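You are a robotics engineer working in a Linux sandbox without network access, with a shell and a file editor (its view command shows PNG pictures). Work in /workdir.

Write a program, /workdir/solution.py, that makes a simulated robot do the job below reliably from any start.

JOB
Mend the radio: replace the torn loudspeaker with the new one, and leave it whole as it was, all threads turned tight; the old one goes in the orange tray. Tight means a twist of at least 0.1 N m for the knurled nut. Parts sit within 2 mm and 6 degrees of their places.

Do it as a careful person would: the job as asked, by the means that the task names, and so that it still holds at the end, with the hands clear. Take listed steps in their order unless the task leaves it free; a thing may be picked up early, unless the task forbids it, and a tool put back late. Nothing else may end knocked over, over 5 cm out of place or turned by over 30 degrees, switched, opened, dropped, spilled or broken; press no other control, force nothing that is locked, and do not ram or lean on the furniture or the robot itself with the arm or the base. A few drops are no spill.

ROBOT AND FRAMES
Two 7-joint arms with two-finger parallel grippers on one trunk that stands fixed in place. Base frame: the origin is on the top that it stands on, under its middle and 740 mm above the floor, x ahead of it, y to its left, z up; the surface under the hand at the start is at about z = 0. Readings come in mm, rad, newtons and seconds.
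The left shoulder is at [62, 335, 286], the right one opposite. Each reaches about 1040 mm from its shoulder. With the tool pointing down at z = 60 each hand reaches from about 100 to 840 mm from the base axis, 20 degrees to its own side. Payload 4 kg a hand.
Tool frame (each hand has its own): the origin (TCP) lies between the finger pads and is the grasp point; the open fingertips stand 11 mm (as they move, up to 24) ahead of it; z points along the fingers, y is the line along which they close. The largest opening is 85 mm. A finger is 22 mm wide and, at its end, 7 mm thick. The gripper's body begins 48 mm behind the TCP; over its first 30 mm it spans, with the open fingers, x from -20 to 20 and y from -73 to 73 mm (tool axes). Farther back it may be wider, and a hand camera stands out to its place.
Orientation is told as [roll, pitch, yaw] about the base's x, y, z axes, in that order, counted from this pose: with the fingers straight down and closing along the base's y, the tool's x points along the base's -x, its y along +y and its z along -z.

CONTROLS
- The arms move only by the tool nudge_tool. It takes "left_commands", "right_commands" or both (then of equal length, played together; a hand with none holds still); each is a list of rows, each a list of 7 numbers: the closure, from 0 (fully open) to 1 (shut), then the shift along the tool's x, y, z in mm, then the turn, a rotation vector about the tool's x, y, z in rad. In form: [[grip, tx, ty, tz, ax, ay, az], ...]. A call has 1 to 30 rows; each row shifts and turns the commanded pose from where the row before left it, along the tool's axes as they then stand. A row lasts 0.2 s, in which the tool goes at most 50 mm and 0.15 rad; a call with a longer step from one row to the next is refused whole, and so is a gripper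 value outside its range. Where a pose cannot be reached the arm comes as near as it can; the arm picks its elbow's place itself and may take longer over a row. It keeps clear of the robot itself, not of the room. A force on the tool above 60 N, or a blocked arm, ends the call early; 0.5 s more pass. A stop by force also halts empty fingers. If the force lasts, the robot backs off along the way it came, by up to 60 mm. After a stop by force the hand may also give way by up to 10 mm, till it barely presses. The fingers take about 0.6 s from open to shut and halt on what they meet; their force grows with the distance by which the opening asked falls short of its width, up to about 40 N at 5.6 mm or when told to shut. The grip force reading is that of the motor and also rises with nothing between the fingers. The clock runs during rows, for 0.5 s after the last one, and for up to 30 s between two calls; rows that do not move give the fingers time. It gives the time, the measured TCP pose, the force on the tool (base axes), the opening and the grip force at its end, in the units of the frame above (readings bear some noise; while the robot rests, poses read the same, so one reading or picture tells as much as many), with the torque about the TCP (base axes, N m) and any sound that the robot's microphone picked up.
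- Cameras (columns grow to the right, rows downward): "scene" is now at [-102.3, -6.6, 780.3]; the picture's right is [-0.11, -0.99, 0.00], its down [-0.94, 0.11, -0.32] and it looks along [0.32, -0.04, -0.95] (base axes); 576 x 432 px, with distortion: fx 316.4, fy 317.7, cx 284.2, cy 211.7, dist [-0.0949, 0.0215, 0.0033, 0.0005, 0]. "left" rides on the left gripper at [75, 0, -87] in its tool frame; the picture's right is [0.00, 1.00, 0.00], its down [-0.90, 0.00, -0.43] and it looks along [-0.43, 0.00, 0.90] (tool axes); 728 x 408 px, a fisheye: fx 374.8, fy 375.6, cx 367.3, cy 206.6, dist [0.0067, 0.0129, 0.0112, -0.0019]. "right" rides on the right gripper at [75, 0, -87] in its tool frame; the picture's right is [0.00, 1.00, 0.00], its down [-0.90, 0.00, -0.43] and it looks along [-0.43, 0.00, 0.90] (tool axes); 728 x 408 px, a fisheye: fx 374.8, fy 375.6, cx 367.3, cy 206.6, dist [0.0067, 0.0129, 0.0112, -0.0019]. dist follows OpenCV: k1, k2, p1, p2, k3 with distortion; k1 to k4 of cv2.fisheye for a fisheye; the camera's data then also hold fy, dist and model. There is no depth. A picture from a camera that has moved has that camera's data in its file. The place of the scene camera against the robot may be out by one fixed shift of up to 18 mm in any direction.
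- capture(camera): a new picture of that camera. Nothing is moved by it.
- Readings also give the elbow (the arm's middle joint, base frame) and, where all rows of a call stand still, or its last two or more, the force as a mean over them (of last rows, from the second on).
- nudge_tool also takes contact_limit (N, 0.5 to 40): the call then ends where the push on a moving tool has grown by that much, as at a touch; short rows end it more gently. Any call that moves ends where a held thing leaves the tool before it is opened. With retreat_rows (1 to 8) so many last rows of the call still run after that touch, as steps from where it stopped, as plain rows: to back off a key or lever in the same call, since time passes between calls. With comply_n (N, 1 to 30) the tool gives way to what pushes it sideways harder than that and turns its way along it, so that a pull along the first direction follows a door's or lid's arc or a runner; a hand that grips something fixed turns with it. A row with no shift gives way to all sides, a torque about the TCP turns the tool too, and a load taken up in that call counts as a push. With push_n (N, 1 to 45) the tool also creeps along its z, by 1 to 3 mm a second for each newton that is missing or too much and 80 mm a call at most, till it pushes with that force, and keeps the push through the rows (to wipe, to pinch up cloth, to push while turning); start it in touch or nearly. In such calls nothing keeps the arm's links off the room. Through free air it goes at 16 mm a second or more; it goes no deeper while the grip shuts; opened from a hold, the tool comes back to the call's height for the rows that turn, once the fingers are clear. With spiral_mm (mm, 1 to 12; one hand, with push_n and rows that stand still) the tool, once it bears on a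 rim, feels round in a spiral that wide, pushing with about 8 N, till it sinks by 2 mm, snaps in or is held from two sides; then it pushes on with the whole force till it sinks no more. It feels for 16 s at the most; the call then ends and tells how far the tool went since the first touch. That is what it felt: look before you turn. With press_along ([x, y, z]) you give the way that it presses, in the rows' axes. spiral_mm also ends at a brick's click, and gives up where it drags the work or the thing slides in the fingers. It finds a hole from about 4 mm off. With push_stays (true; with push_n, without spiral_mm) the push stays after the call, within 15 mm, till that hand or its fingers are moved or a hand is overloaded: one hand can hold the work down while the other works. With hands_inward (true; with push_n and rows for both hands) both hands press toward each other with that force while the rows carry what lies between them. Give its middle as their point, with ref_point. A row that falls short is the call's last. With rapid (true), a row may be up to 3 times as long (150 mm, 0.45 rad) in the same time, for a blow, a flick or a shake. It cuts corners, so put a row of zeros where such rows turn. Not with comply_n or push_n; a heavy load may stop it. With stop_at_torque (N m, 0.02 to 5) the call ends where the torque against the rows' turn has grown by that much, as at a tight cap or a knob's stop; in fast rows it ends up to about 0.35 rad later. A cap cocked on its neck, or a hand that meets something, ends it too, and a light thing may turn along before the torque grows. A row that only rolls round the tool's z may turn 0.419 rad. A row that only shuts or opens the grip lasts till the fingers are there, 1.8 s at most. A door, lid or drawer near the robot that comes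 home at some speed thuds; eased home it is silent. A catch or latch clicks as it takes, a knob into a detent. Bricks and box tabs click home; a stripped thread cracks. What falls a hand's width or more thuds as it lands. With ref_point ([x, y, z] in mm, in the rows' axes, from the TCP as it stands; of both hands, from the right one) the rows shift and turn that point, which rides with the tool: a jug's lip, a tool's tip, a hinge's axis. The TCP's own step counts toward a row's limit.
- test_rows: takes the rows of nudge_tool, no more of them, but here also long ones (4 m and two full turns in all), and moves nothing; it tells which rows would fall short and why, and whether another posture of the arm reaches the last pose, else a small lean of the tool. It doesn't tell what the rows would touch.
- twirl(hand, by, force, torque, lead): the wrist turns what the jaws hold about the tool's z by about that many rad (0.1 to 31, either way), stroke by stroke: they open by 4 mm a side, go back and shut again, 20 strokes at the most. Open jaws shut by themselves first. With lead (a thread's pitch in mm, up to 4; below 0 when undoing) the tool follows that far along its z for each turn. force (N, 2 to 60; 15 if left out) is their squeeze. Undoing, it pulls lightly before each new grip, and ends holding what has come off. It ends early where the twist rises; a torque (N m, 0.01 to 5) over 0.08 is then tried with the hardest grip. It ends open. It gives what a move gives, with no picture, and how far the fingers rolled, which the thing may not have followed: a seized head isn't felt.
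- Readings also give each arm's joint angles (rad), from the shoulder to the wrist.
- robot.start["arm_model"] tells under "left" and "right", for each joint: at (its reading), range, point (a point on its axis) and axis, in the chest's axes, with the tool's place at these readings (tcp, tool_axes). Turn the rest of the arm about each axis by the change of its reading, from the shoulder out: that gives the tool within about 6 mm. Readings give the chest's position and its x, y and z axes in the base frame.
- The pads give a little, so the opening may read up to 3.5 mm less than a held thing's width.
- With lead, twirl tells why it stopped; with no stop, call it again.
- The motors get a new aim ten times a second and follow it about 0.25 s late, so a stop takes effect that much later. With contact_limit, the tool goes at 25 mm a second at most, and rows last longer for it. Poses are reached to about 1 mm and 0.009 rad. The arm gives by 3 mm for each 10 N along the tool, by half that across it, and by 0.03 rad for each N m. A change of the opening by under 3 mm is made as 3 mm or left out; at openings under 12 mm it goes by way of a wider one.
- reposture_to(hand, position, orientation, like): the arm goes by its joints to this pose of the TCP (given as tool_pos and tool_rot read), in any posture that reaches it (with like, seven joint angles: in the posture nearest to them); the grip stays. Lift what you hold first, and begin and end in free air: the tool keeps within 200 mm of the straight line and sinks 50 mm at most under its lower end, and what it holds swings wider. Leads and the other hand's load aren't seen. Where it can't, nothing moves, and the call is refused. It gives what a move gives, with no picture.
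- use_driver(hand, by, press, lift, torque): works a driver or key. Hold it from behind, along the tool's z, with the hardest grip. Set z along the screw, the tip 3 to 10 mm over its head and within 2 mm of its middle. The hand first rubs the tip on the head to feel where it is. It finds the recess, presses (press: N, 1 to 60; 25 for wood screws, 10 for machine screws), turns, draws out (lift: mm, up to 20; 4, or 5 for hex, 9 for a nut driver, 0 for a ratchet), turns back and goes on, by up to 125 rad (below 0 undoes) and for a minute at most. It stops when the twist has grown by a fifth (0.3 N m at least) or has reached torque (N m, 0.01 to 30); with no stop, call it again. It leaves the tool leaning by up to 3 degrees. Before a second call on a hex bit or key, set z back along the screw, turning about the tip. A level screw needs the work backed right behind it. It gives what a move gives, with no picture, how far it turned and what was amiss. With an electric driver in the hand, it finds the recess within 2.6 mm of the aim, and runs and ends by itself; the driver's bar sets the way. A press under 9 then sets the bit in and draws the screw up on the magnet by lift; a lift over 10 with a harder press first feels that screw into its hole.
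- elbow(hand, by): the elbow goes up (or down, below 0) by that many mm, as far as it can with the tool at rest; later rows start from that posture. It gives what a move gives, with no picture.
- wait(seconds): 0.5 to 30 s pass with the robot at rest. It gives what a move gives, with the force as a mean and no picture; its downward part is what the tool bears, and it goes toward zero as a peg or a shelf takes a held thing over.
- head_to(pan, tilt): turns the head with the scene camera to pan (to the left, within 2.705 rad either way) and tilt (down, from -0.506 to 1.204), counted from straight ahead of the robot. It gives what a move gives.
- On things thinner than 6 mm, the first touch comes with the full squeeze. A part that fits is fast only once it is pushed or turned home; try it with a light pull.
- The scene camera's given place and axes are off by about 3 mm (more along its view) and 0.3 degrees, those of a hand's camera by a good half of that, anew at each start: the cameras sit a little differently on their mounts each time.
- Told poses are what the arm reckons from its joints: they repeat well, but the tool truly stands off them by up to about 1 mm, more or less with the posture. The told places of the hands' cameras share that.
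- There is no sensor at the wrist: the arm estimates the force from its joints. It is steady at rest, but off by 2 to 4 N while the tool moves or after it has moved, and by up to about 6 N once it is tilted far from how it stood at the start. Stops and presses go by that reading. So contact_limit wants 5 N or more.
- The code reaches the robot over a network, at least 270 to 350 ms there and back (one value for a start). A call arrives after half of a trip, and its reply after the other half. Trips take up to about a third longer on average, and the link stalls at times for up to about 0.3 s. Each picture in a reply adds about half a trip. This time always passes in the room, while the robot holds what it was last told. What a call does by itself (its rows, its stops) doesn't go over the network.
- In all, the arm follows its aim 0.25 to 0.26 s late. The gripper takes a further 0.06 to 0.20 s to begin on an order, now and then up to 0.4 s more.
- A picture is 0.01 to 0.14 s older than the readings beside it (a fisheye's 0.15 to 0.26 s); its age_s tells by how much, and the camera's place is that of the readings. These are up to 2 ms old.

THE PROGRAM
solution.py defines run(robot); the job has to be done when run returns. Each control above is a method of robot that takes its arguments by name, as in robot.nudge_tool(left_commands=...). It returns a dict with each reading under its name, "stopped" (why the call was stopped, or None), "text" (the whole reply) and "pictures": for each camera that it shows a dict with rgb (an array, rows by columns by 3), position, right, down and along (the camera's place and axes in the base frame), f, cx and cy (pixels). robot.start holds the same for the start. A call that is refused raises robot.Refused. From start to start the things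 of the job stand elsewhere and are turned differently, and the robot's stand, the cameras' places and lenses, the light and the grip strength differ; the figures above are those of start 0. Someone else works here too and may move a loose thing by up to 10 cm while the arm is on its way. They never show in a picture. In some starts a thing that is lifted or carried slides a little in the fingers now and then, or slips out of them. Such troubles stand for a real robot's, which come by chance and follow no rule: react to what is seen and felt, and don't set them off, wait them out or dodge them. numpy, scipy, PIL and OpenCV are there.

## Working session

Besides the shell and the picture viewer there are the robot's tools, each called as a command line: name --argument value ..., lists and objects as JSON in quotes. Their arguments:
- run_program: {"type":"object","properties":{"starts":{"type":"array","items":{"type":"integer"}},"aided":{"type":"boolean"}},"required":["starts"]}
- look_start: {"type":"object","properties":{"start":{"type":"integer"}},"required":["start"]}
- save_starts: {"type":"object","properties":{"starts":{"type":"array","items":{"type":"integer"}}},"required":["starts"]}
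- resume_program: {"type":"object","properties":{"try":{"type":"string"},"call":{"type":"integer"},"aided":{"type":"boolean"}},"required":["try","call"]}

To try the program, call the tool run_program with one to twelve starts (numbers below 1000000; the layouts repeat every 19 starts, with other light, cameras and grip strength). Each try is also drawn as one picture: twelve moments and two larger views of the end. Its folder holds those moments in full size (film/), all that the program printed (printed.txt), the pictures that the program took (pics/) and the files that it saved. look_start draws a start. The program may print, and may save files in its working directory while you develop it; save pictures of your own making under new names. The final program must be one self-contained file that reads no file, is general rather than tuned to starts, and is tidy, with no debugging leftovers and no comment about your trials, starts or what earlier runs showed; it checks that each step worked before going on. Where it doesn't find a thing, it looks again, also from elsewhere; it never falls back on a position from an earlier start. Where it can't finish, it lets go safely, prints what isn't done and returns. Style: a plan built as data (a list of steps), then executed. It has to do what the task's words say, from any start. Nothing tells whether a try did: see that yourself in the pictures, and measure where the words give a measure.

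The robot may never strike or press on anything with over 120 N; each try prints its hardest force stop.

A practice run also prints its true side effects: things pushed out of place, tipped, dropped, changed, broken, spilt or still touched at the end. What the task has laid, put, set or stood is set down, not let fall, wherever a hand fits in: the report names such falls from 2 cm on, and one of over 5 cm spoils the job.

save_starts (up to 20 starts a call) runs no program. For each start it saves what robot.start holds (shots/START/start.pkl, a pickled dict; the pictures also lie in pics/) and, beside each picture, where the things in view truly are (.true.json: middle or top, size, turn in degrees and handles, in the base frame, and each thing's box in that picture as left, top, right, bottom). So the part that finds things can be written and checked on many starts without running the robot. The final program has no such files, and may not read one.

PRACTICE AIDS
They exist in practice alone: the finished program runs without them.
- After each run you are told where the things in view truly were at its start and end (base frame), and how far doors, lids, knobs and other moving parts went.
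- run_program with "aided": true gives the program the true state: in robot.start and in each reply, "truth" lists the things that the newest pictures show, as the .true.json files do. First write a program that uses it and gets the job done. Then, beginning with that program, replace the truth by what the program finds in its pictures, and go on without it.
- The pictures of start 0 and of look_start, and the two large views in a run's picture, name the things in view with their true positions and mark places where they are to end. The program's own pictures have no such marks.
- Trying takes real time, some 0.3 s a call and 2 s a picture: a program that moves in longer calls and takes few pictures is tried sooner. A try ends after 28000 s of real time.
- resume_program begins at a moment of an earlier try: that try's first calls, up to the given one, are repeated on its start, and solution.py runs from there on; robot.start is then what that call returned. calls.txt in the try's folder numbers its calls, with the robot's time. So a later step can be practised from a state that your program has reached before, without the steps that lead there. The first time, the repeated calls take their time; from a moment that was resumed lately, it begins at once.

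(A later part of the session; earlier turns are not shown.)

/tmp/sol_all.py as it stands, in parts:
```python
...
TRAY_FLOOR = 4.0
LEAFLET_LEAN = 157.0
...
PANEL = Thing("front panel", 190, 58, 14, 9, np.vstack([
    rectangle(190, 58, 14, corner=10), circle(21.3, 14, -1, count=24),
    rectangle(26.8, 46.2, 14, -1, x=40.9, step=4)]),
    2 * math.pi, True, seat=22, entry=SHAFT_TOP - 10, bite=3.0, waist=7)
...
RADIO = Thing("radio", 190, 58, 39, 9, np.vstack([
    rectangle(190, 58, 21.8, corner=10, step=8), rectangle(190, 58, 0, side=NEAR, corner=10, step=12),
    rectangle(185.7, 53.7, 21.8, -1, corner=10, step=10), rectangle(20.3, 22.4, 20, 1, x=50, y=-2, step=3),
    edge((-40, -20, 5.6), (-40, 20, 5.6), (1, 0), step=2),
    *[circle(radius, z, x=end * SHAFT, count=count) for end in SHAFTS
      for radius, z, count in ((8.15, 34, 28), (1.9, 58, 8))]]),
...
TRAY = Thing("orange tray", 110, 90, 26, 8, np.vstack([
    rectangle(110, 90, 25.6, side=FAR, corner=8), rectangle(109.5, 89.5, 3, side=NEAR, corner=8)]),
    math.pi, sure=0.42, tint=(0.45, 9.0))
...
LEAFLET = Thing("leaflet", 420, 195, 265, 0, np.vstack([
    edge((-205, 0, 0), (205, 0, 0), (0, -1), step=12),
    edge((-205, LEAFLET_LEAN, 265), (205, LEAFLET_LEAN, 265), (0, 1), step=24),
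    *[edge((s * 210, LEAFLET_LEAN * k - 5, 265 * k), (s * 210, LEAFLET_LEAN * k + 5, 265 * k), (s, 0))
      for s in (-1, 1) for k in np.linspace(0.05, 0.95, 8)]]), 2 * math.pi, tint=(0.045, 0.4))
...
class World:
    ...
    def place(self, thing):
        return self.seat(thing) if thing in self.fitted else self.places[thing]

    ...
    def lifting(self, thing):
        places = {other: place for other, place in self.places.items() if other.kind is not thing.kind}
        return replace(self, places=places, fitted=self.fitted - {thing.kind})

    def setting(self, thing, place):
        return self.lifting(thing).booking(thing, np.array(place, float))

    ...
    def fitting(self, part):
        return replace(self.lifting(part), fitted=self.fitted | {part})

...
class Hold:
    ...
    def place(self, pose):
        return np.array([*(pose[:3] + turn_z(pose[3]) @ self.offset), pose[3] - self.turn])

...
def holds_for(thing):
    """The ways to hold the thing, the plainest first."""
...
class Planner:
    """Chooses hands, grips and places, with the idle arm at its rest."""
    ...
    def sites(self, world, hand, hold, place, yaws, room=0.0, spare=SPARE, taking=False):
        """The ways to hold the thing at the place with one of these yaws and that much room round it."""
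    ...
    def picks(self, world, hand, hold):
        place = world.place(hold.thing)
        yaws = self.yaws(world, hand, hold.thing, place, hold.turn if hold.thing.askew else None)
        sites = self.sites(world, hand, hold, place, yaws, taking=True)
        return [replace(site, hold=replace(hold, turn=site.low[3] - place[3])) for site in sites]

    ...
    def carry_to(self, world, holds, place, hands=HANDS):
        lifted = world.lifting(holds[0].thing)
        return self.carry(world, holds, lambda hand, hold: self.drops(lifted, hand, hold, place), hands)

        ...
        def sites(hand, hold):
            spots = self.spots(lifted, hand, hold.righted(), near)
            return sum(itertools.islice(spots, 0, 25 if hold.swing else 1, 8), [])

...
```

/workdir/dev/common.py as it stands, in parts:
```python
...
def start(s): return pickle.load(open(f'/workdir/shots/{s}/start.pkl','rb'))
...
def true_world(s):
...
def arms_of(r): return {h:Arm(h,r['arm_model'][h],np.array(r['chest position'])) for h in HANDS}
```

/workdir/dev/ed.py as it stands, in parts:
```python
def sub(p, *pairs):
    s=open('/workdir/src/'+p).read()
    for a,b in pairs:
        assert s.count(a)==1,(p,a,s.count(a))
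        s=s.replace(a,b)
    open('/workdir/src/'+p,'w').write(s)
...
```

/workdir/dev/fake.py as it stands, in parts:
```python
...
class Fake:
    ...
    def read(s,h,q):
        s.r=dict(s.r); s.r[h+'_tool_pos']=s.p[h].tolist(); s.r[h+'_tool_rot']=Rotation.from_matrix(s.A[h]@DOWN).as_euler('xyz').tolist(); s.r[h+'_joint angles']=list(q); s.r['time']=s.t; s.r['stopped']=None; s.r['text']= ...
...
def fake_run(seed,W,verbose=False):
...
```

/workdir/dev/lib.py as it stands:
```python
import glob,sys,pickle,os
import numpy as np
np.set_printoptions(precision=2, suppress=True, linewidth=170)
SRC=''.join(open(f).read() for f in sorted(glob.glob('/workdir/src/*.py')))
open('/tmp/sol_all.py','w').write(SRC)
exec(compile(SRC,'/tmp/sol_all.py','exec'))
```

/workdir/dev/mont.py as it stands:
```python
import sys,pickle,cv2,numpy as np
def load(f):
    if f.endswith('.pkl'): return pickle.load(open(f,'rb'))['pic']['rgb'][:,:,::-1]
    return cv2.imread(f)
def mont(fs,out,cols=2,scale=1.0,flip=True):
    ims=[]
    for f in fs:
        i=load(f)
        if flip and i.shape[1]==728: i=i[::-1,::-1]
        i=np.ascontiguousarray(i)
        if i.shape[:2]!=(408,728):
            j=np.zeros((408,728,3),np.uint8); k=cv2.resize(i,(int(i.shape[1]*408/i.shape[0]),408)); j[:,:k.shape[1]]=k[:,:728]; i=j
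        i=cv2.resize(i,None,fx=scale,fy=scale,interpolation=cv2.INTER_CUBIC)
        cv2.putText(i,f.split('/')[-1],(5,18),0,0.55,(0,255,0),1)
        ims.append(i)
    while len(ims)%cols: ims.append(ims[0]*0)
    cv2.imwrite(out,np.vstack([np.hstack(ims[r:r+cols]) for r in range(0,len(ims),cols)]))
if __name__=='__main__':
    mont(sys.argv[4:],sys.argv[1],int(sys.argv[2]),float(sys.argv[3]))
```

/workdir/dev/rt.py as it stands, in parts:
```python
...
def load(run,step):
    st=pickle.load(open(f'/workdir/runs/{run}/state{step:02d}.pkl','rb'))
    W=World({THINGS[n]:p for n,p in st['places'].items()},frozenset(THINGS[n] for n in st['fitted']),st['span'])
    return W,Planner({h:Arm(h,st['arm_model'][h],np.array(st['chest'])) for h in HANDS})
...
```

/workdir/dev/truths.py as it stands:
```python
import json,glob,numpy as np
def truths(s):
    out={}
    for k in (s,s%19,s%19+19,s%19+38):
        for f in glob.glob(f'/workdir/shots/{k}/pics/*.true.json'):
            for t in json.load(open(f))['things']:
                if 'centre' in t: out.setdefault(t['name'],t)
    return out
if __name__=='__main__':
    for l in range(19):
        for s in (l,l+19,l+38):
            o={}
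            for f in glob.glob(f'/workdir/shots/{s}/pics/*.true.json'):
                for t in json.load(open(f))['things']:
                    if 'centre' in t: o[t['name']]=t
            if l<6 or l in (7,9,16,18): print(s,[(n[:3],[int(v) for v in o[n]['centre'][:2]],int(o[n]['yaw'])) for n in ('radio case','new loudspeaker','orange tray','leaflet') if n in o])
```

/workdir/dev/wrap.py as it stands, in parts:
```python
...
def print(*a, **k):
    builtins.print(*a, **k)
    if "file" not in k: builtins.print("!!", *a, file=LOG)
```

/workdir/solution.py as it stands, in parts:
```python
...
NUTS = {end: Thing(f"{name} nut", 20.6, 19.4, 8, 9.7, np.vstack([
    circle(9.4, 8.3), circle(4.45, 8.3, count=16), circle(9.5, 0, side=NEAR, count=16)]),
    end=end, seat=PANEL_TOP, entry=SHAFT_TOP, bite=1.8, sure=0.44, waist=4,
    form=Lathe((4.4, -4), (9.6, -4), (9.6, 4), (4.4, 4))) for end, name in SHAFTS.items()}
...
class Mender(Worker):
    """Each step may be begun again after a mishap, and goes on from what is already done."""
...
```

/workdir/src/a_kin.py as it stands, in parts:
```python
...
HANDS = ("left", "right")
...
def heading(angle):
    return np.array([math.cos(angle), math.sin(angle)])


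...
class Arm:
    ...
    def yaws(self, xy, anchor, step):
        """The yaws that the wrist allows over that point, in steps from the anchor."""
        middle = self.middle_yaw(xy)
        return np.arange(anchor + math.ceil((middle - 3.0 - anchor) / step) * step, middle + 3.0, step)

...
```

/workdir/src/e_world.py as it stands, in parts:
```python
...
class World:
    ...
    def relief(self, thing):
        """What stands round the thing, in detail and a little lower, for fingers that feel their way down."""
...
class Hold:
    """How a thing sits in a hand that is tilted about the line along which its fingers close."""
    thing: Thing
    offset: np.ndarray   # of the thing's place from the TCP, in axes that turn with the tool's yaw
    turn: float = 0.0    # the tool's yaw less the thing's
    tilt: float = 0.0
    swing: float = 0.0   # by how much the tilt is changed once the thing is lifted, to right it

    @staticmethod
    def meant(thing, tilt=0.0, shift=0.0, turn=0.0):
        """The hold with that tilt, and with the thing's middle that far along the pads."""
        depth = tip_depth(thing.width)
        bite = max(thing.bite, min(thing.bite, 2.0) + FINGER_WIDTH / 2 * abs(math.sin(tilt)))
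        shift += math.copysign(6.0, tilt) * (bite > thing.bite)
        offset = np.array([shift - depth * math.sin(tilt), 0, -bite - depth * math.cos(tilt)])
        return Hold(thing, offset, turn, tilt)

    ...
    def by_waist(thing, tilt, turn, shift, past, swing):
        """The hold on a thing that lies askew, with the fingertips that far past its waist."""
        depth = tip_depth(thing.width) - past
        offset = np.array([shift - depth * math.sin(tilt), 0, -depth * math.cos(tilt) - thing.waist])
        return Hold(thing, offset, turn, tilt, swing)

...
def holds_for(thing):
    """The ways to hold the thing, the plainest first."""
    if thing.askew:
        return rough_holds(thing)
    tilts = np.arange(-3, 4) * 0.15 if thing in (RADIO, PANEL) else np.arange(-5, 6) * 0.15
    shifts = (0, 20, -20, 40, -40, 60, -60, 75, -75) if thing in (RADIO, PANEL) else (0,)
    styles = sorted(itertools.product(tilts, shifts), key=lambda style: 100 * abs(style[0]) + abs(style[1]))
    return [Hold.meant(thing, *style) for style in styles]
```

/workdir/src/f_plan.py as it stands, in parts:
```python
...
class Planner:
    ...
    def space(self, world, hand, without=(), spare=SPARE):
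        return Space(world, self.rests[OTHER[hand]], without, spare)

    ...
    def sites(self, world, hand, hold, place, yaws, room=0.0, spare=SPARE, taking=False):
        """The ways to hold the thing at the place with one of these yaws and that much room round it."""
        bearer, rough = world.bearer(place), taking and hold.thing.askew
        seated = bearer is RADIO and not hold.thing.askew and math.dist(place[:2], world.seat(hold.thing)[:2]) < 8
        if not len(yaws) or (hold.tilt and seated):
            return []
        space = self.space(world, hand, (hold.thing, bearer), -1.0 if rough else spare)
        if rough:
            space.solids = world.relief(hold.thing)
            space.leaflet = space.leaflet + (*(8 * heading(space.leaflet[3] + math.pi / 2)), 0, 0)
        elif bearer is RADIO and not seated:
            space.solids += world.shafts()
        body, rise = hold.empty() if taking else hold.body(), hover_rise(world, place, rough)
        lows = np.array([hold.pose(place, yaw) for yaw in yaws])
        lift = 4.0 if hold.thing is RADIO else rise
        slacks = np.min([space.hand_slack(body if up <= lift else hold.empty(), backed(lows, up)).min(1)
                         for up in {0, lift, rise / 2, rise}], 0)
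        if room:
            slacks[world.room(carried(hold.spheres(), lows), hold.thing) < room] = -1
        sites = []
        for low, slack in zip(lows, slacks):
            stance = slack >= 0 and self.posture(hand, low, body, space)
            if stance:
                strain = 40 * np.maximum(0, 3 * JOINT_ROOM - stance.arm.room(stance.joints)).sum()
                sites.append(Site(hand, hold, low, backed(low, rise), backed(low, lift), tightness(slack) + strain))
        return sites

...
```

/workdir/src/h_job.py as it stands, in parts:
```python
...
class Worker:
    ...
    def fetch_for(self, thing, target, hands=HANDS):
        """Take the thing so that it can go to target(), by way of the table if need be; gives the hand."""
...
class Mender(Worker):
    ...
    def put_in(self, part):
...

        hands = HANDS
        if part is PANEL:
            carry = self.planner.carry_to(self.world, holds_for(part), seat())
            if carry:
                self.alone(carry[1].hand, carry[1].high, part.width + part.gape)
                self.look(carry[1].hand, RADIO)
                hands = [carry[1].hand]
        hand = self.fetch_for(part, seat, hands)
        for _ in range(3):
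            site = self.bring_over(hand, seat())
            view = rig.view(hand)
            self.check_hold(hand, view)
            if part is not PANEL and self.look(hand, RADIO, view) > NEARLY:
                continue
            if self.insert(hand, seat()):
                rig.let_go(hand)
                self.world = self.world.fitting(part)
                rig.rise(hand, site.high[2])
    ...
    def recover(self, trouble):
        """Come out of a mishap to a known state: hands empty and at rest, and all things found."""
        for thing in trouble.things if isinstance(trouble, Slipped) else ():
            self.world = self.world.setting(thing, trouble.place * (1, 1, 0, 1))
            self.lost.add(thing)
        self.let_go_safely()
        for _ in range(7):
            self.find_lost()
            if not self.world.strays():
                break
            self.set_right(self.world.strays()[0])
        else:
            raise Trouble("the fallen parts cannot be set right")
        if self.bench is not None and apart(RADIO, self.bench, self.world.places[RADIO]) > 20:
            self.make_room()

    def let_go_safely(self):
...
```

```bash
cd /workdir; ls runs/042_start115 runs/042_start115/film; ls runs/042_start115/pics | sed -n 100,200p | tr '\n' ' '; for n in 346 352 357 367; do python3 -c "
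import json;d=json.load(open('runs/042_start115/pics/${n}_right.json'));print($n,{k:v for k,v in d.items() if k in ('position','right','along','age_s')})"; done; sed -n 270,280p src/h_job.py; sed -n 1,110p src/c_shapes.py
```

```text
runs/042_start115:
calls.txt
film
film.png
pics
printed.txt
solution.py

runs/042_start115/film:
00_0s.png
01_45s.png
02_88s.png
03_119s.png
04_181s.png
05_279s.png
06_417s.png
07_603s.png
08_845s.png
09_992s.png
10_1215s.png
11_1375s.png
346_right.png 352_right.json 352_right.png 357_right.json 357_right.png 367_right.json 367_right.png 369_right.json 369_right.png 371_right.json 371_right.png 374_right.json 374_right.png 376_right.json 376_right.png 378_right.json 378_right.png 382_left.json 382_left.png 384_left.json 384_left.png 386_left.json 386_left.png 388_left.json 388_left.png 392_right.json 392_right.png 394_right.json 394_right.png 396_right.json 396_right.png 399_right.json 399_right.png 401_right.json 401_right.png 403_right.json 403_right.png 407_left.json 407_left.png 409_left.json 409_left.png 411_left.json 411_left.png 413_left.json 413_left.png 417_right.json 417_right.png 419_right.json 419_right.png 421_right.json 421_right.png 424_right.json 424_right.png 426_right.json 426_right.png 428_right.json 428_right.png 432_left.json 432_left.png 434_left.json 434_left.png 436_left.json 436_left.png 438_left.json 438_left.png 442_right.json 442_right.png 444_right.json 444_right.png 446_right.json 446_right.png 449_right.json 449_right.png 451_right.json 451_right.png 453_right.json 453_right.png 457_left.json 457_left.png 459_left.json 459_left.png 461_left.json 461_left.png 463_left.json 463_left.png 467_right.json 467_right.png 469_right.json 469_right.png 471_right.json 471_right.png 474_right.json 474_right.png 476_right.json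 476_right.png 478_right.json 478_right.png 346 {'position': [218.5, -2.6, 182.5], 'right': [0.9642, -0.2652, 0.002], 'along': [-0.1127, -0.4165, -0.9021], 'age_s': 0.229}
352 {'position': [219.3, -2.0, 182.6], 'right': [0.9636, -0.2675, 0.0051], 'along': [-0.112, -0.4209, -0.9002], 'age_s': 0.221}
357 {'position': [219.7, -3.3, 182.8], 'right': [0.9612, -0.2757, 0.0032], 'along': [-0.115, -0.4117, -0.904], 'age_s': 0.201}
367 {'position': [245.2, -121.6, 251.9], 'right': [0.0026, -1.0, -0.0006], 'along': [-0.4276, -0.0006, -0.904], 'age_s': 0.221}
    def fetch_for(self, thing, target, hands=HANDS):
        """Take the thing so that it can go to target(), by way of the table if need be; gives the hand."""
        holds = holds_for(thing)
        for _ in range(3):
            drop = self.fetch(thing, lambda: (self.planner.carry_to(self.world, holds, target(), hands)
                                              or self.planner.relay(self.world, holds, target())))
            if self.world.bearer(drop.hold.place(drop.low)):
                return drop.hand
            self.stow(drop.hand, drop.low)
        raise Trouble(f"no grip takes the {thing.name} to its place")



# ---------------------------------------------------------------- what the things look like
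# An outline is rows of [x, y, z, nx, ny, contrast, side]: points on a thing's edges with their
# outward normals. The contrast is 1 where the inside is brighter, -1 where it is darker and 0 where
# it may be either. Some edges show only on the side that is near to the camera, or far from it.

NEAR, FAR = 1, -1


def edge(a, b, normal, contrast=0, side=0, step=5.0):
    count = max(2, round(math.dist(a, b) / step))
    share = (np.arange(count)[:, None] + 0.5) / count
    points = np.array(a, float) * (1 - share) + np.array(b, float) * share
    return np.c_[points, np.tile([*normal, contrast, side], (count, 1))]


def circle(radius, z, contrast=0, side=0, x=0.0, count=32):
    angles = np.arange(count) * 2 * math.pi / count
    normals = np.c_[np.cos(angles), np.sin(angles)]
    return np.c_[normals * radius + (x, 0), np.full(count, z), normals, np.tile([contrast, side], (count, 1))]


def rectangle(length, width, z, contrast=0, side=0, x=0.0, y=0.0, corner=1.0, step=5.0):
    a, b = length / 2, width / 2
    rows = [edge((corner - a, s * b, z), (a - corner, s * b, z), (0, s), contrast, side, step) for s in (-1, 1)]
    rows += [edge((s * a, corner - b, z), (s * a, b - corner, z), (s, 0), contrast, side, step / 2) for s in (-1, 1)]
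    return np.vstack(rows) + (x, y, 0, 0, 0, 0, 0)


def placed(outline, place):
    turn = turn_z(place[3])
    return np.c_[outline[:, :3] @ turn.T + place[:3], outline[:, 3:5] @ turn[:2, :2].T, outline[:, 5:]]


def ear(end):
    return np.vstack([edge((end * 28, s * 6.15, 3.8), (end * 37.5, s * 6.15, 3.8), (0, s), step=1.6) for s in (-1, 1)]
                     + [edge((end * 39.1, -4.5, 4), (end * 39.1, 4.5, 4), (end, 0), step=1.2),
                        circle(2.1, 4, -1, x=end * 33, count=12)])


def in_sight(rows, eye):
    """Which of the edges show from that point."""
    return rows[:, 6] * (np.sum((eye - rows[:, :3])[:, :2] * rows[:, 3:5], 1) - 15) >= 0


def unit(vectors):
    return vectors / (np.linalg.norm(vectors, axis=1)[:, None] + 1e-9)


class Lathe:
    """A turned form, given by rows of [radius, height above its waist] from the bottom up."""

    def __init__(self, *profile):
        self.profile = np.array(profile, float)
        self.rims = np.vstack([circle(radius, z, count=round(8 + radius)) for radius, z in profile])
        self.hull = self.rims[:, :3]

    def edges(self, waist, frame, eye):
        eye = (eye - waist) @ frame
        lines = [np.c_[self.hull, -self.rims[:, 4], self.rims[:, 3], 0 * self.rims[:, 2]]]
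        for (r0, z0), (r1, z1) in zip(self.profile, self.profile[1:]):
            cosine = (r0 + (r1 - r0) * (eye[2] - z0) / max(z1 - z0, 1e-6)) / math.hypot(*eye[:2])
            for way in (-1, 1) if abs(cosine) < 1 and z1 > z0 + 3 else ():
                out = heading(math.atan2(eye[1], eye[0]) + way * math.acos(cosine))
                a, b = np.r_[out * r0, z0], np.r_[out * r1, z1]
                points = edge(a, b, (0, 0), step=2.0)[:, :3]
                lines.append(np.c_[points, np.tile(b - a, (len(points), 1))])
        points, tangents = np.hsplit(np.vstack(lines), 2)
        rays = unit(eye - points)
        x, y, z = np.moveaxis(points + np.geomspace(1, 40, 12)[:, None, None] * rays, -1, 0)
        shown = np.all(np.hypot(x, y) > np.interp(z, *self.profile.T[::-1], left=0, right=0) - 0.2, 0)
        normals = unit((np.cross(rays, tangents)[shown] @ frame.T)[:, :2])
        return np.c_[points[shown] @ frame.T + waist, normals, np.zeros((len(normals), 2))]


class Plate:
    """A flat form, given by an outline and the height of its waist in that."""

    def __init__(self, outline, waist):
        self.rows = outline - (0, 0, waist, 0, 0, 0, 0)
        self.hull = np.vstack([self.rows[:, :3], self.rows[:, :3] * (1, 1, 0) - (0, 0, waist)])

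    def edges(self, waist, frame, eye):
        rows = self.rows[in_sight(self.rows, (eye - waist) @ frame)]
        return np.c_[rows[:, :3] @ frame.T + waist, unit(rows[:, 3:5] @ frame[:2, :2].T), rows[:, 5:]]


@dataclass(frozen=True, eq=False)
class Tilted:
    """The outline of a form that has these axes, with its waist so high above its place."""
    form: object
    frame: np.ndarray
    waist: float

    def edges(self, place, eye):
        return self.form.edges(place[:3] + (0, 0, self.waist), turn_z(place[3]) @ self.frame, eye)


@dataclass(frozen=True, eq=False)
class Thing:
    name: str
    length: float
    width: float          # what the fingers close on
    height: float
    corner: float         # radius of its corners, seen from above
    outline: object       # rows of edges, or a tilted form
    period: float = 0.0   # the turn after which it looks the same; 0 if it is round
    keyed: bool = False   # whether it has to go back turned as it was
    end: int = 0          # the shaft that it belongs on
```

```bash
cd /workdir/dev; python3 mont.py /tmp/m1.png 2 1.0 ../runs/042_start115/pics/346_right.png ../runs/042_start115/pics/352_right.png ../runs/042_start115/pics/357_right.png ../runs/042_start115/pics/367_right.png; cat common.py; cat fake.py | head -150
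```

```text
from lib import *
import time,json
from truths import truths
def T(tr,name): return [t for t in tr if t['name']==name and 'centre' in t]
def start(s): return pickle.load(open(f'/workdir/shots/{s}/start.pkl','rb'))
REV={7:((-102,-140,84),(0,165,90),215),9:((-68,24,90),None,310),16:((-66,-7,90),(97,128,-68),315),18:((-127,135,90),None,265)}
def true_world(s):
    tr=truths(s); L=s%19; P={}
    def pl(t): return np.array([*t['centre'][:2],0,math.radians(t['yaw'])])
    P[RADIO]=pl(tr['radio case']); P[NEW_SPEAKER]=pl(tr['new loudspeaker'])
    if 'orange tray' in tr: P[TRAY]=pl(tr['orange tray'])
    else:
        x,y,a=REV[L][1] if L in REV else (135,-140,-90); P[TRAY]=np.array([x,y,0,math.radians(a)])
    if L in REV:
        x,y,a=REV[L][0]; P[LEAFLET]=np.array([x,y,0,math.radians(a)]); span=(x,REV[L][2])
    else:
        p=pl(tr['leaflet']); p[:2]-=heading(p[3]+math.pi/2)*96.5; P[LEAFLET]=p; span=(-50,p[0]+60)
    return World(P,frozenset([PANEL,RING,OLD_SPEAKER,*KNOBS.values(),*NUTS.values()]),span)
def arms_of(r): return {h:Arm(h,r['arm_model'][h],np.array(r['chest position'])) for h in HANDS}
"""A crude stand-in for the robot, to try the planning on many layouts."""
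from common import *
import lib
class Refused(Exception): pass
class Fake:
    Refused=Refused
    def __init__(s,seed,W):
        s.start=dict(start(seed)); s.arms=arms_of(s.start); s.W=W; s.t=0; s.r=dict(s.start); s.r['text']=''; s.calls=0; s.pics=0; s.m=None; s.worst={}
        s.p={h:np.array(s.r[h+'_tool_pos'],float) for h in HANDS}; s.A={h:Rotation.from_euler('xyz',s.r[h+'_tool_rot']).as_matrix()@DOWN for h in HANDS}
        s.tight=0
    def read(s,h,q):
        s.r=dict(s.r); s.r[h+'_tool_pos']=s.p[h].tolist(); s.r[h+'_tool_rot']=Rotation.from_matrix(s.A[h]@DOWN).as_euler('xyz').tolist(); s.r[h+'_joint angles']=list(q); s.r['time']=s.t; s.r['stopped']=None; s.r['text']=''
    def gripped(s,h):
        m=s.m
        if m.rig.holds[h]: return m.rig.holds[h].thing
        if RADIO not in m.world.places: return None
        tip=s.p[h]+s.A[h][:,2]*22; best=None
        for t in [*m.world.unbooked().places,*m.world.fitted]:
            if t in (LEAFLET,TRAY) or (t in m.world.fitted and ((t is RING and PANEL in m.world.fitted) or (t in (OLD_SPEAKER,NEW_SPEAKER) and RING in m.world.fitted))): continue
            pl=m.world.place(t); d=math.dist(pl[:2],tip[:2]); dz=abs(tip[2]-pl[2]-t.bite-(3 if t.end else 0))
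            if d<(80 if t.length>100 else 8) and dz<6.5 and (best is None or dz<best[0]): best=(dz,t)
    def nudge_tool(s,left_commands=None,right_commands=None,contact_limit=None,push_n=None):
        h='left' if left_commands else 'right'; rows=left_commands or right_commands; assert 1<=len(rows)<=30
        q=np.array(s.r[h+'_joint angles']); s.calls+=1; s.t+=0.9; stopped=None; m=s.m; w=s.r[h+'_grip_width']
        for g,*v in rows:
            v=np.array(v); roll=not np.any(v[:5]); assert np.linalg.norm(v[:3])<=50 and np.linalg.norm(v[3:])<=(0.419 if roll else 0.15),v
            s.p[h]=s.p[h]+s.A[h]@v[:3]; s.A[h]=s.A[h]@Rotation.from_rotvec(v[3:]).as_matrix(); s.t+=0.2 if np.any(v) or len(rows)>1 and g<1 else 0.5
            pose=pose_from(s.p[h],s.A[h]); f=s.arms[h].follow(q,[pose,pose],-9); assert f,'unreachable'
            q=f[0][-1]; s.worst['room']=min(s.worst.get('room',9),s.arms[h].room(q).min())
            t=s.gripped(h) if g==1 else None; w=t.width if t else 85*(1-g)
            if t and t in NUTS.values() and m.turns[t]<=0 and len(rows)==1 and np.any(v): s.tight+=1; w+=(s.tight%2)*1.4-0.7
            if contact_limit and v[2]>0.3:
                hold=m.rig.holds[h]; z=None
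                if hold:
                    pl=hold.place(pose); pl1=pl+(0,0,9,0); b=m.world.bearer(pl1) ; z=pl[2]-(0 if b is None else 4 if b is TRAY else 42 if hold.thing in NUTS.values() else hold.thing.seat)
                else:
                    sp=carried(finger_spheres(w),pose[None])[0]; low=(sp[:,2]-sp[:,3]).min(); z=low-(36 if w<1 else 44 if w<13 else 0)
                if z<0: s.p[h][2]-=z; stopped='touch'; break
        s.read(h,q); s.r[h+'_grip_width']=w; s.r['stopped']=stopped
        if push_n and push_n>15: s.r['text']='heard: snap'
        return s.r
    def reposture_to(s,hand,position,orientation,like):
        s.p[hand]=np.array(position); s.A[hand]=Rotation.from_euler('xyz',orientation).as_matrix()@DOWN; s.t+=2; s.read(hand,like); s.worst['rep']=s.worst.get('rep',0)+1; return s.r
    def elbow(s,hand,by):
        q=np.array(s.r[hand+'_joint angles']); pose=pose_from(s.p[hand],s.A[hand]); s.t+=2; s.worst['elb']=s.worst.get('elb',0)+1
        for _ in range(60):
            q2=q.copy(); q2[2]*=0.9; f=s.arms[hand].follow(q2,[pose,pose],0.02)
            if not f: break
            q=f[0][-1]
        s.read(hand,q); return s.r
    def head_to(s,pan,tilt): return s.r
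def fake_run(seed,W,verbose=False):
    R=Fake(seed,W); rng=np.random.default_rng(seed)
    class V:
        def fit(s,o,place,turns=True,give=0): return Sighting(np.array(place,float),1,1)
        def best_match(s,t,o,place,reach,twist): return Sighting(np.array(place,float),1,1)
        def hiding(s,*a,**k): return s
    class M(Mender):
        def sight(s,view,thing,place): return place+np.r_[rng.normal(0,0.3,2),0,rng.normal(0,0.003)*bool(thing.period)]
        def suspect(s,part,place,thorough): return replace(Attitude.of(part,place),score=1)
        def survey(s,things):
            for h in HANDS: s.retire(h)
            if RADIO not in s.world.places: s.world=W
    m=M(R); R.m=m
    def view(c): R.pics+=1; R.t+=0.5; return V()
    m.rig.view=view; t0=time.process_time(); notes=[]
    for words,action,*things in PLAN:
        t1=time.process_time(); ts=R.t
        ok=carry_out(m,R,words,action,*things)
        if verbose: print(f'   {words}: sim {R.t-ts:.0f} cpu {time.process_time()-t1:.1f}',[m.world.places[t][:2].round() for t in things if t in m.world.places])
        if not ok: break
    return f'{"ok " if ok else "FAIL "+words} sim {R.t:.0f} calls {R.calls} pics {R.pics} cpu {time.process_time()-t0:.0f} {({k:round(float(v),2) for k,v in R.worst.items()})}'
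if __name__=='__main__':
    for s in map(int,[a for a in sys.argv[1:] if a!='-v']): print(s,fake_run(s,true_world(s),'-v' in sys.argv),flush=True)
```

View /tmp/m1.png

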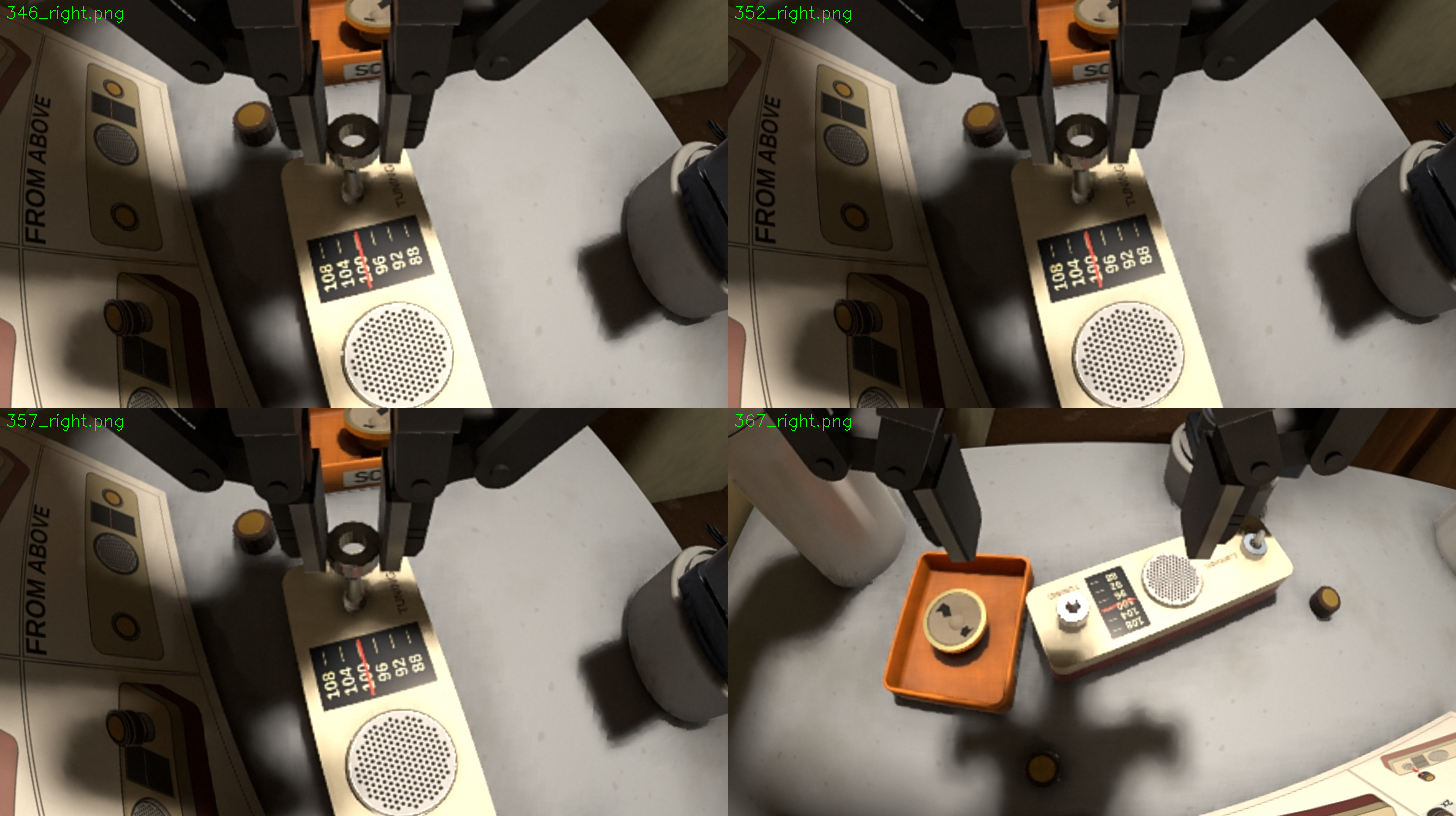

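```bash
cd /workdir/dev; cat lib.py; cat ../runs/042_start121/printed.txt ../runs/038_start107/printed.txt; cat > r117.py <<'EOF'
from common import *
W=true_world(3); P=Planner(arms_of(start(3)))
print({t.name:np.round(p,2) for t,p in W.places.items()},W.span)
home=W.places[RADIO]
W=W.lifting(NEW_SPEAKER).fitting(NEW_SPEAKER).setting(OLD_SPEAKER,W.places[TRAY]+(0,0,TRAY_FLOOR,0))
for x in (222,226,230,234,238):
    w=W.setting(RADIO,(x,78,0,math.radians(-91))); t=time.time()
    n=sum(len(P.picks(w,h,hold)) for hold in holds_for(RADIO) for h in HANDS)
    c=P.carry_to(w,holds_for(RADIO),home)
    print(x,n,c and (c[0].hand,round(c[0].hold.tilt,2),c[0].hold.offset.round()),round(time.time()-t,1))
w=W.setting(RADIO,(230,78,0,math.radians(-91)))
for spare in (3,0,-3,-6):
  out=[]
  for hold in holds_for(RADIO):
    for h in HANDS:
        pl=w.place(RADIO); s=P.sites(w,h,hold,pl,P.yaws(w,h,RADIO,pl),spare=spare,taking=True)
        if s: out.append((h,round(hold.tilt,2),int(hold.offset[0])))
  print(spare,len(out),out[:8])
print(RADIO.width,RADIO.gape,RADIO.bite,RADIO.height,LEAFLET_LEAN,LEAFLET.height)
EOF
python3 r117.py
```

```text
import glob,sys,pickle,os
import numpy as np
np.set_printoptions(precision=2, suppress=True, linewidth=170)
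SRC=''.join(open(f).read() for f in sorted(glob.glob('/workdir/src/*.py')))
open('/tmp/sol_all.py','w').write(SRC)
exec(compile(SRC,'/tmp/sol_all.py','exec'))
While trying to put back the front panel: the front panel does not go into its seat.
The radio is mended, and the torn loudspeaker is in the tray.
While trying to put back the front panel: the front panel does not go into its seat.
The radio is mended, and the torn loudspeaker is in the tray.
{'radio': array([157.  ,  90.  ,   0.  ,  -1.31]), 'new loudspeaker': array([218.  , 275.  ,   0.  ,  -1.33]), 'orange tray': array([157.  , -94.  ,   0.  ,  -1.48]), 'leaflet': array([274.51,  48.32,   0.  ,  -1.55])} (-50, np.float64(334.51469741740823))
222 47 ('right', np.float64(0.0), array([  0.,   0., -28.])) 0.4
226 0 None 0.4
230 0 None 0.4
234 0 None 0.4
238 0 None 0.4
3 0 []
0 0 []
-3 24 [('left', np.float64(0.0), 40), ('right', np.float64(0.0), -40), ('left', np.float64(-0.15), 42), ('right', np.float64(0.15), -42), ('left', np.float64(0.0), 60), ('right', np.float64(0.0), -60), ('left', np.float64(-0.15), 62), ('right', np.float64(-0.15), -57)]
-6 89 [('left', np.float64(0.0), 0), ('right', np.float64(0.0), 0), ('left', np.float64(-0.15), 2), ('right', np.float64(-0.15), 2), ('left', np.float64(0.15), -2), ('right', np.float64(0.15), -2), ('left', np.float64(0.0), 20), ('right', np.float64(0.0), 20)]
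58 12.0 9.0 39 157.0 265
```

```bash
cd /workdir/dev; cat > e1.py <<'EOF'
from ed import *
sub('/workdir/src/e_world.py',
 ("""    swing: float = 0.0   # by how much the tilt is changed once the thing is lifted, to right it
""","""    swing: float = 0.0   # by how much the tilt is changed once the thing is lifted, to right it
    daring: float = 0.0  # mm by which the hand may come nearer to the leaflet than is usual, to take the thing
"""),
 ("return Hold(thing, offset, turn, tilt, swing)","return Hold(thing, offset, turn, tilt, swing, daring=8.0)"),
 ("""    return [Hold.meant(thing, *style) for style in styles]
""","""    holds = [Hold.meant(thing, *style) for style in styles]
    return holds + [replace(hold, daring=daring) for daring in (5.0, 10.0, 15.0, 20.0) if thing is RADIO
                    for hold in holds[:15]]
"""))
sub('/workdir/src/f_plan.py',
 ("""        if rough:
            space.solids = world.relief(hold.thing)
            space.leaflet = space.leaflet + (*(8 * heading(space.leaflet[3] + math.pi / 2)), 0, 0)
""","""        space.leaflet = space.leaflet + (*(taking * hold.daring * heading(space.leaflet[3] + math.pi / 2)), 0, 0)
        if rough:
            space.solids = world.relief(hold.thing)
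"""))
sub('/workdir/src/h_job.py',
 ("""        hand = self.fetch_for(part, seat, hands)
        for _ in range(3):
""","""        hand = self.fetch_for(part, seat, hands)
        for _ in range(2 if part.end else 3):
"""),
 ("""        self.let_go_safely()
        for _ in range(7):
""","""        self.let_go_safely()
        if PANEL in self.world.fitted and RADIO in self.world.places:
            self.lost.add(RADIO)   # a part on one of its shafts may have dragged it along
        for _ in range(7):
"""))
EOF
cat ed.py; python3 e1.py; sed -i 's/(222,226,230,234,238)/(222,226,230,234,238,242,245)/; s/c\[0\].hold.offset.round())/c[0].hold.offset.round(),c[0].hold.daring)/' r117.py; python3 r117.py | head -9; nproc
```

```text
def sub(p, *pairs):
    s=open('/workdir/src/'+p).read()
    for a,b in pairs:
        assert s.count(a)==1,(p,a,s.count(a))
        s=s.replace(a,b)
    open('/workdir/src/'+p,'w').write(s)
def span(p,a,b,new):
    s=open('/workdir/src/'+p).read(); assert s.count(a)==1,(a,s.count(a)); i=s.index(a); j=s.index(b,i) if b else len(s); open('/workdir/src/'+p,'w').write(s[:i]+new+s[j:])
{'radio': array([157.  ,  90.  ,   0.  ,  -1.31]), 'new loudspeaker': array([218.  , 275.  ,   0.  ,  -1.33]), 'orange tray': array([157.  , -94.  ,   0.  ,  -1.48]), 'leaflet': array([274.51,  48.32,   0.  ,  -1.55])} (-50, np.float64(334.51469741740823))
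2
Traceback (most recent call last):
  File "/workdir/dev/e1.py", line 2, in <module>
    sub('/workdir/src/e_world.py',
    ~~~^^^^^^^^^^^^^^^^^^^^^^^^^^^
     ("""    swing: float = 0.0   # by how much the tilt is changed once the thing is lifted, to right it
     ^^^^^^^^^^^^^^^^^^^^^^^^^^^^^^^^^^^^^^^^^^^^^^^^^^^^^^^^^^^^^^^^^^^^^^^^^^^^^^^^^^^^^^^^^^^^^^^^^^^^
    ...<7 lines>...
                        for hold in holds[:15]]
                        ^^^^^^^^^^^^^^^^^^^^^^^
    """))
    ^^^^^
  File "/workdir/dev/ed.py", line 2, in sub
    s=open('/workdir/src/'+p).read()
      ~~~~^^^^^^^^^^^^^^^^^^^
FileNotFoundError: [Errno 2] No such file or directory: '/workdir/src//workdir/src/e_world.py'
Traceback (most recent call last):
  File "/workdir/dev/r117.py", line 10, in <module>
    print(x,n,c and (c[0].hand,round(c[0].hold.tilt,2),c[0].hold.offset.round(),c[0].hold.daring),round(time.time()-t,1))
                                                                                ^^^^^^^^^^^^^^^^
AttributeError: 'Hold' object has no attribute 'daring'
```

```bash
cd /workdir/dev; sed -i "s#/workdir/src/##" e1.py; python3 e1.py; python3 r117.py | head -8
```

```text
{'radio': array([157.  ,  90.  ,   0.  ,  -1.31]), 'new loudspeaker': array([218.  , 275.  ,   0.  ,  -1.33]), 'orange tray': array([157.  , -94.  ,   0.  ,  -1.48]), 'leaflet': array([274.51,  48.32,   0.  ,  -1.55])} (-50, np.float64(334.51469741740823))
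222 159 ('right', np.float64(0.0), array([  0.,   0., -28.]), 0.0) 0.7
226 104 ('right', np.float64(0.0), array([  0.,   0., -28.]), 5.0) 0.8
230 83 ('right', np.float64(0.0), array([  0.,   0., -28.]), 10.0) 0.8
234 56 ('right', np.float64(0.0), array([  0.,   0., -28.]), 15.0) 0.8
238 30 ('left', np.float64(0.0), array([ 40.,   0., -28.]), 15.0) 0.8
242 12 ('right', np.float64(0.0), array([  0.,   0., -28.]), 20.0) 0.8
245 0 None 0.7
```

```bash
cd /workdir/dev; cat > ft.py <<'EOF'
import fake
from fake import *
n={'k':0}
orig=Mender.insert
def insert(s,hand,seat):
    if s.rig.holds[hand].thing in NUTS.values() and n['k']<2:
        n['k']+=1; orig(s,hand,seat); return False
    return orig(s,hand,seat)
Mender.insert=insert
print(fake_run(1,true_world(1)))
EOF
(timeout 100 python3 ft.py; timeout 100 python3 fake.py 16) & timeout 100 python3 fake.py 3 7; wait; cd ..; cat src/*.py > solution.py; awk 'length>120' solution.py | wc -l; python3 -c "import ast;ast.parse(open('solution.py').read())"; diff solution.py bak5/solution.py
```

```text
While trying to set the volume nut on its shaft: the volume nut does not go into its seat.
ok  sim 993 calls 309 pics 51 cpu 16 {'room': 0.11, 'rep': 25.0}
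3 ok  sim 928 calls 288 pics 46 cpu 19 {'room': 0.05, 'rep': 23.0, 'elb': 1.0}
7 ok  sim 941 calls 287 pics 46 cpu 14 {'room': 0.19, 'rep': 22.0}
16 ok  sim 897 calls 286 pics 46 cpu 16 {'room': 0.1, 'rep': 20.0}
0
diff: bak5/solution.py: No such file or directory
```

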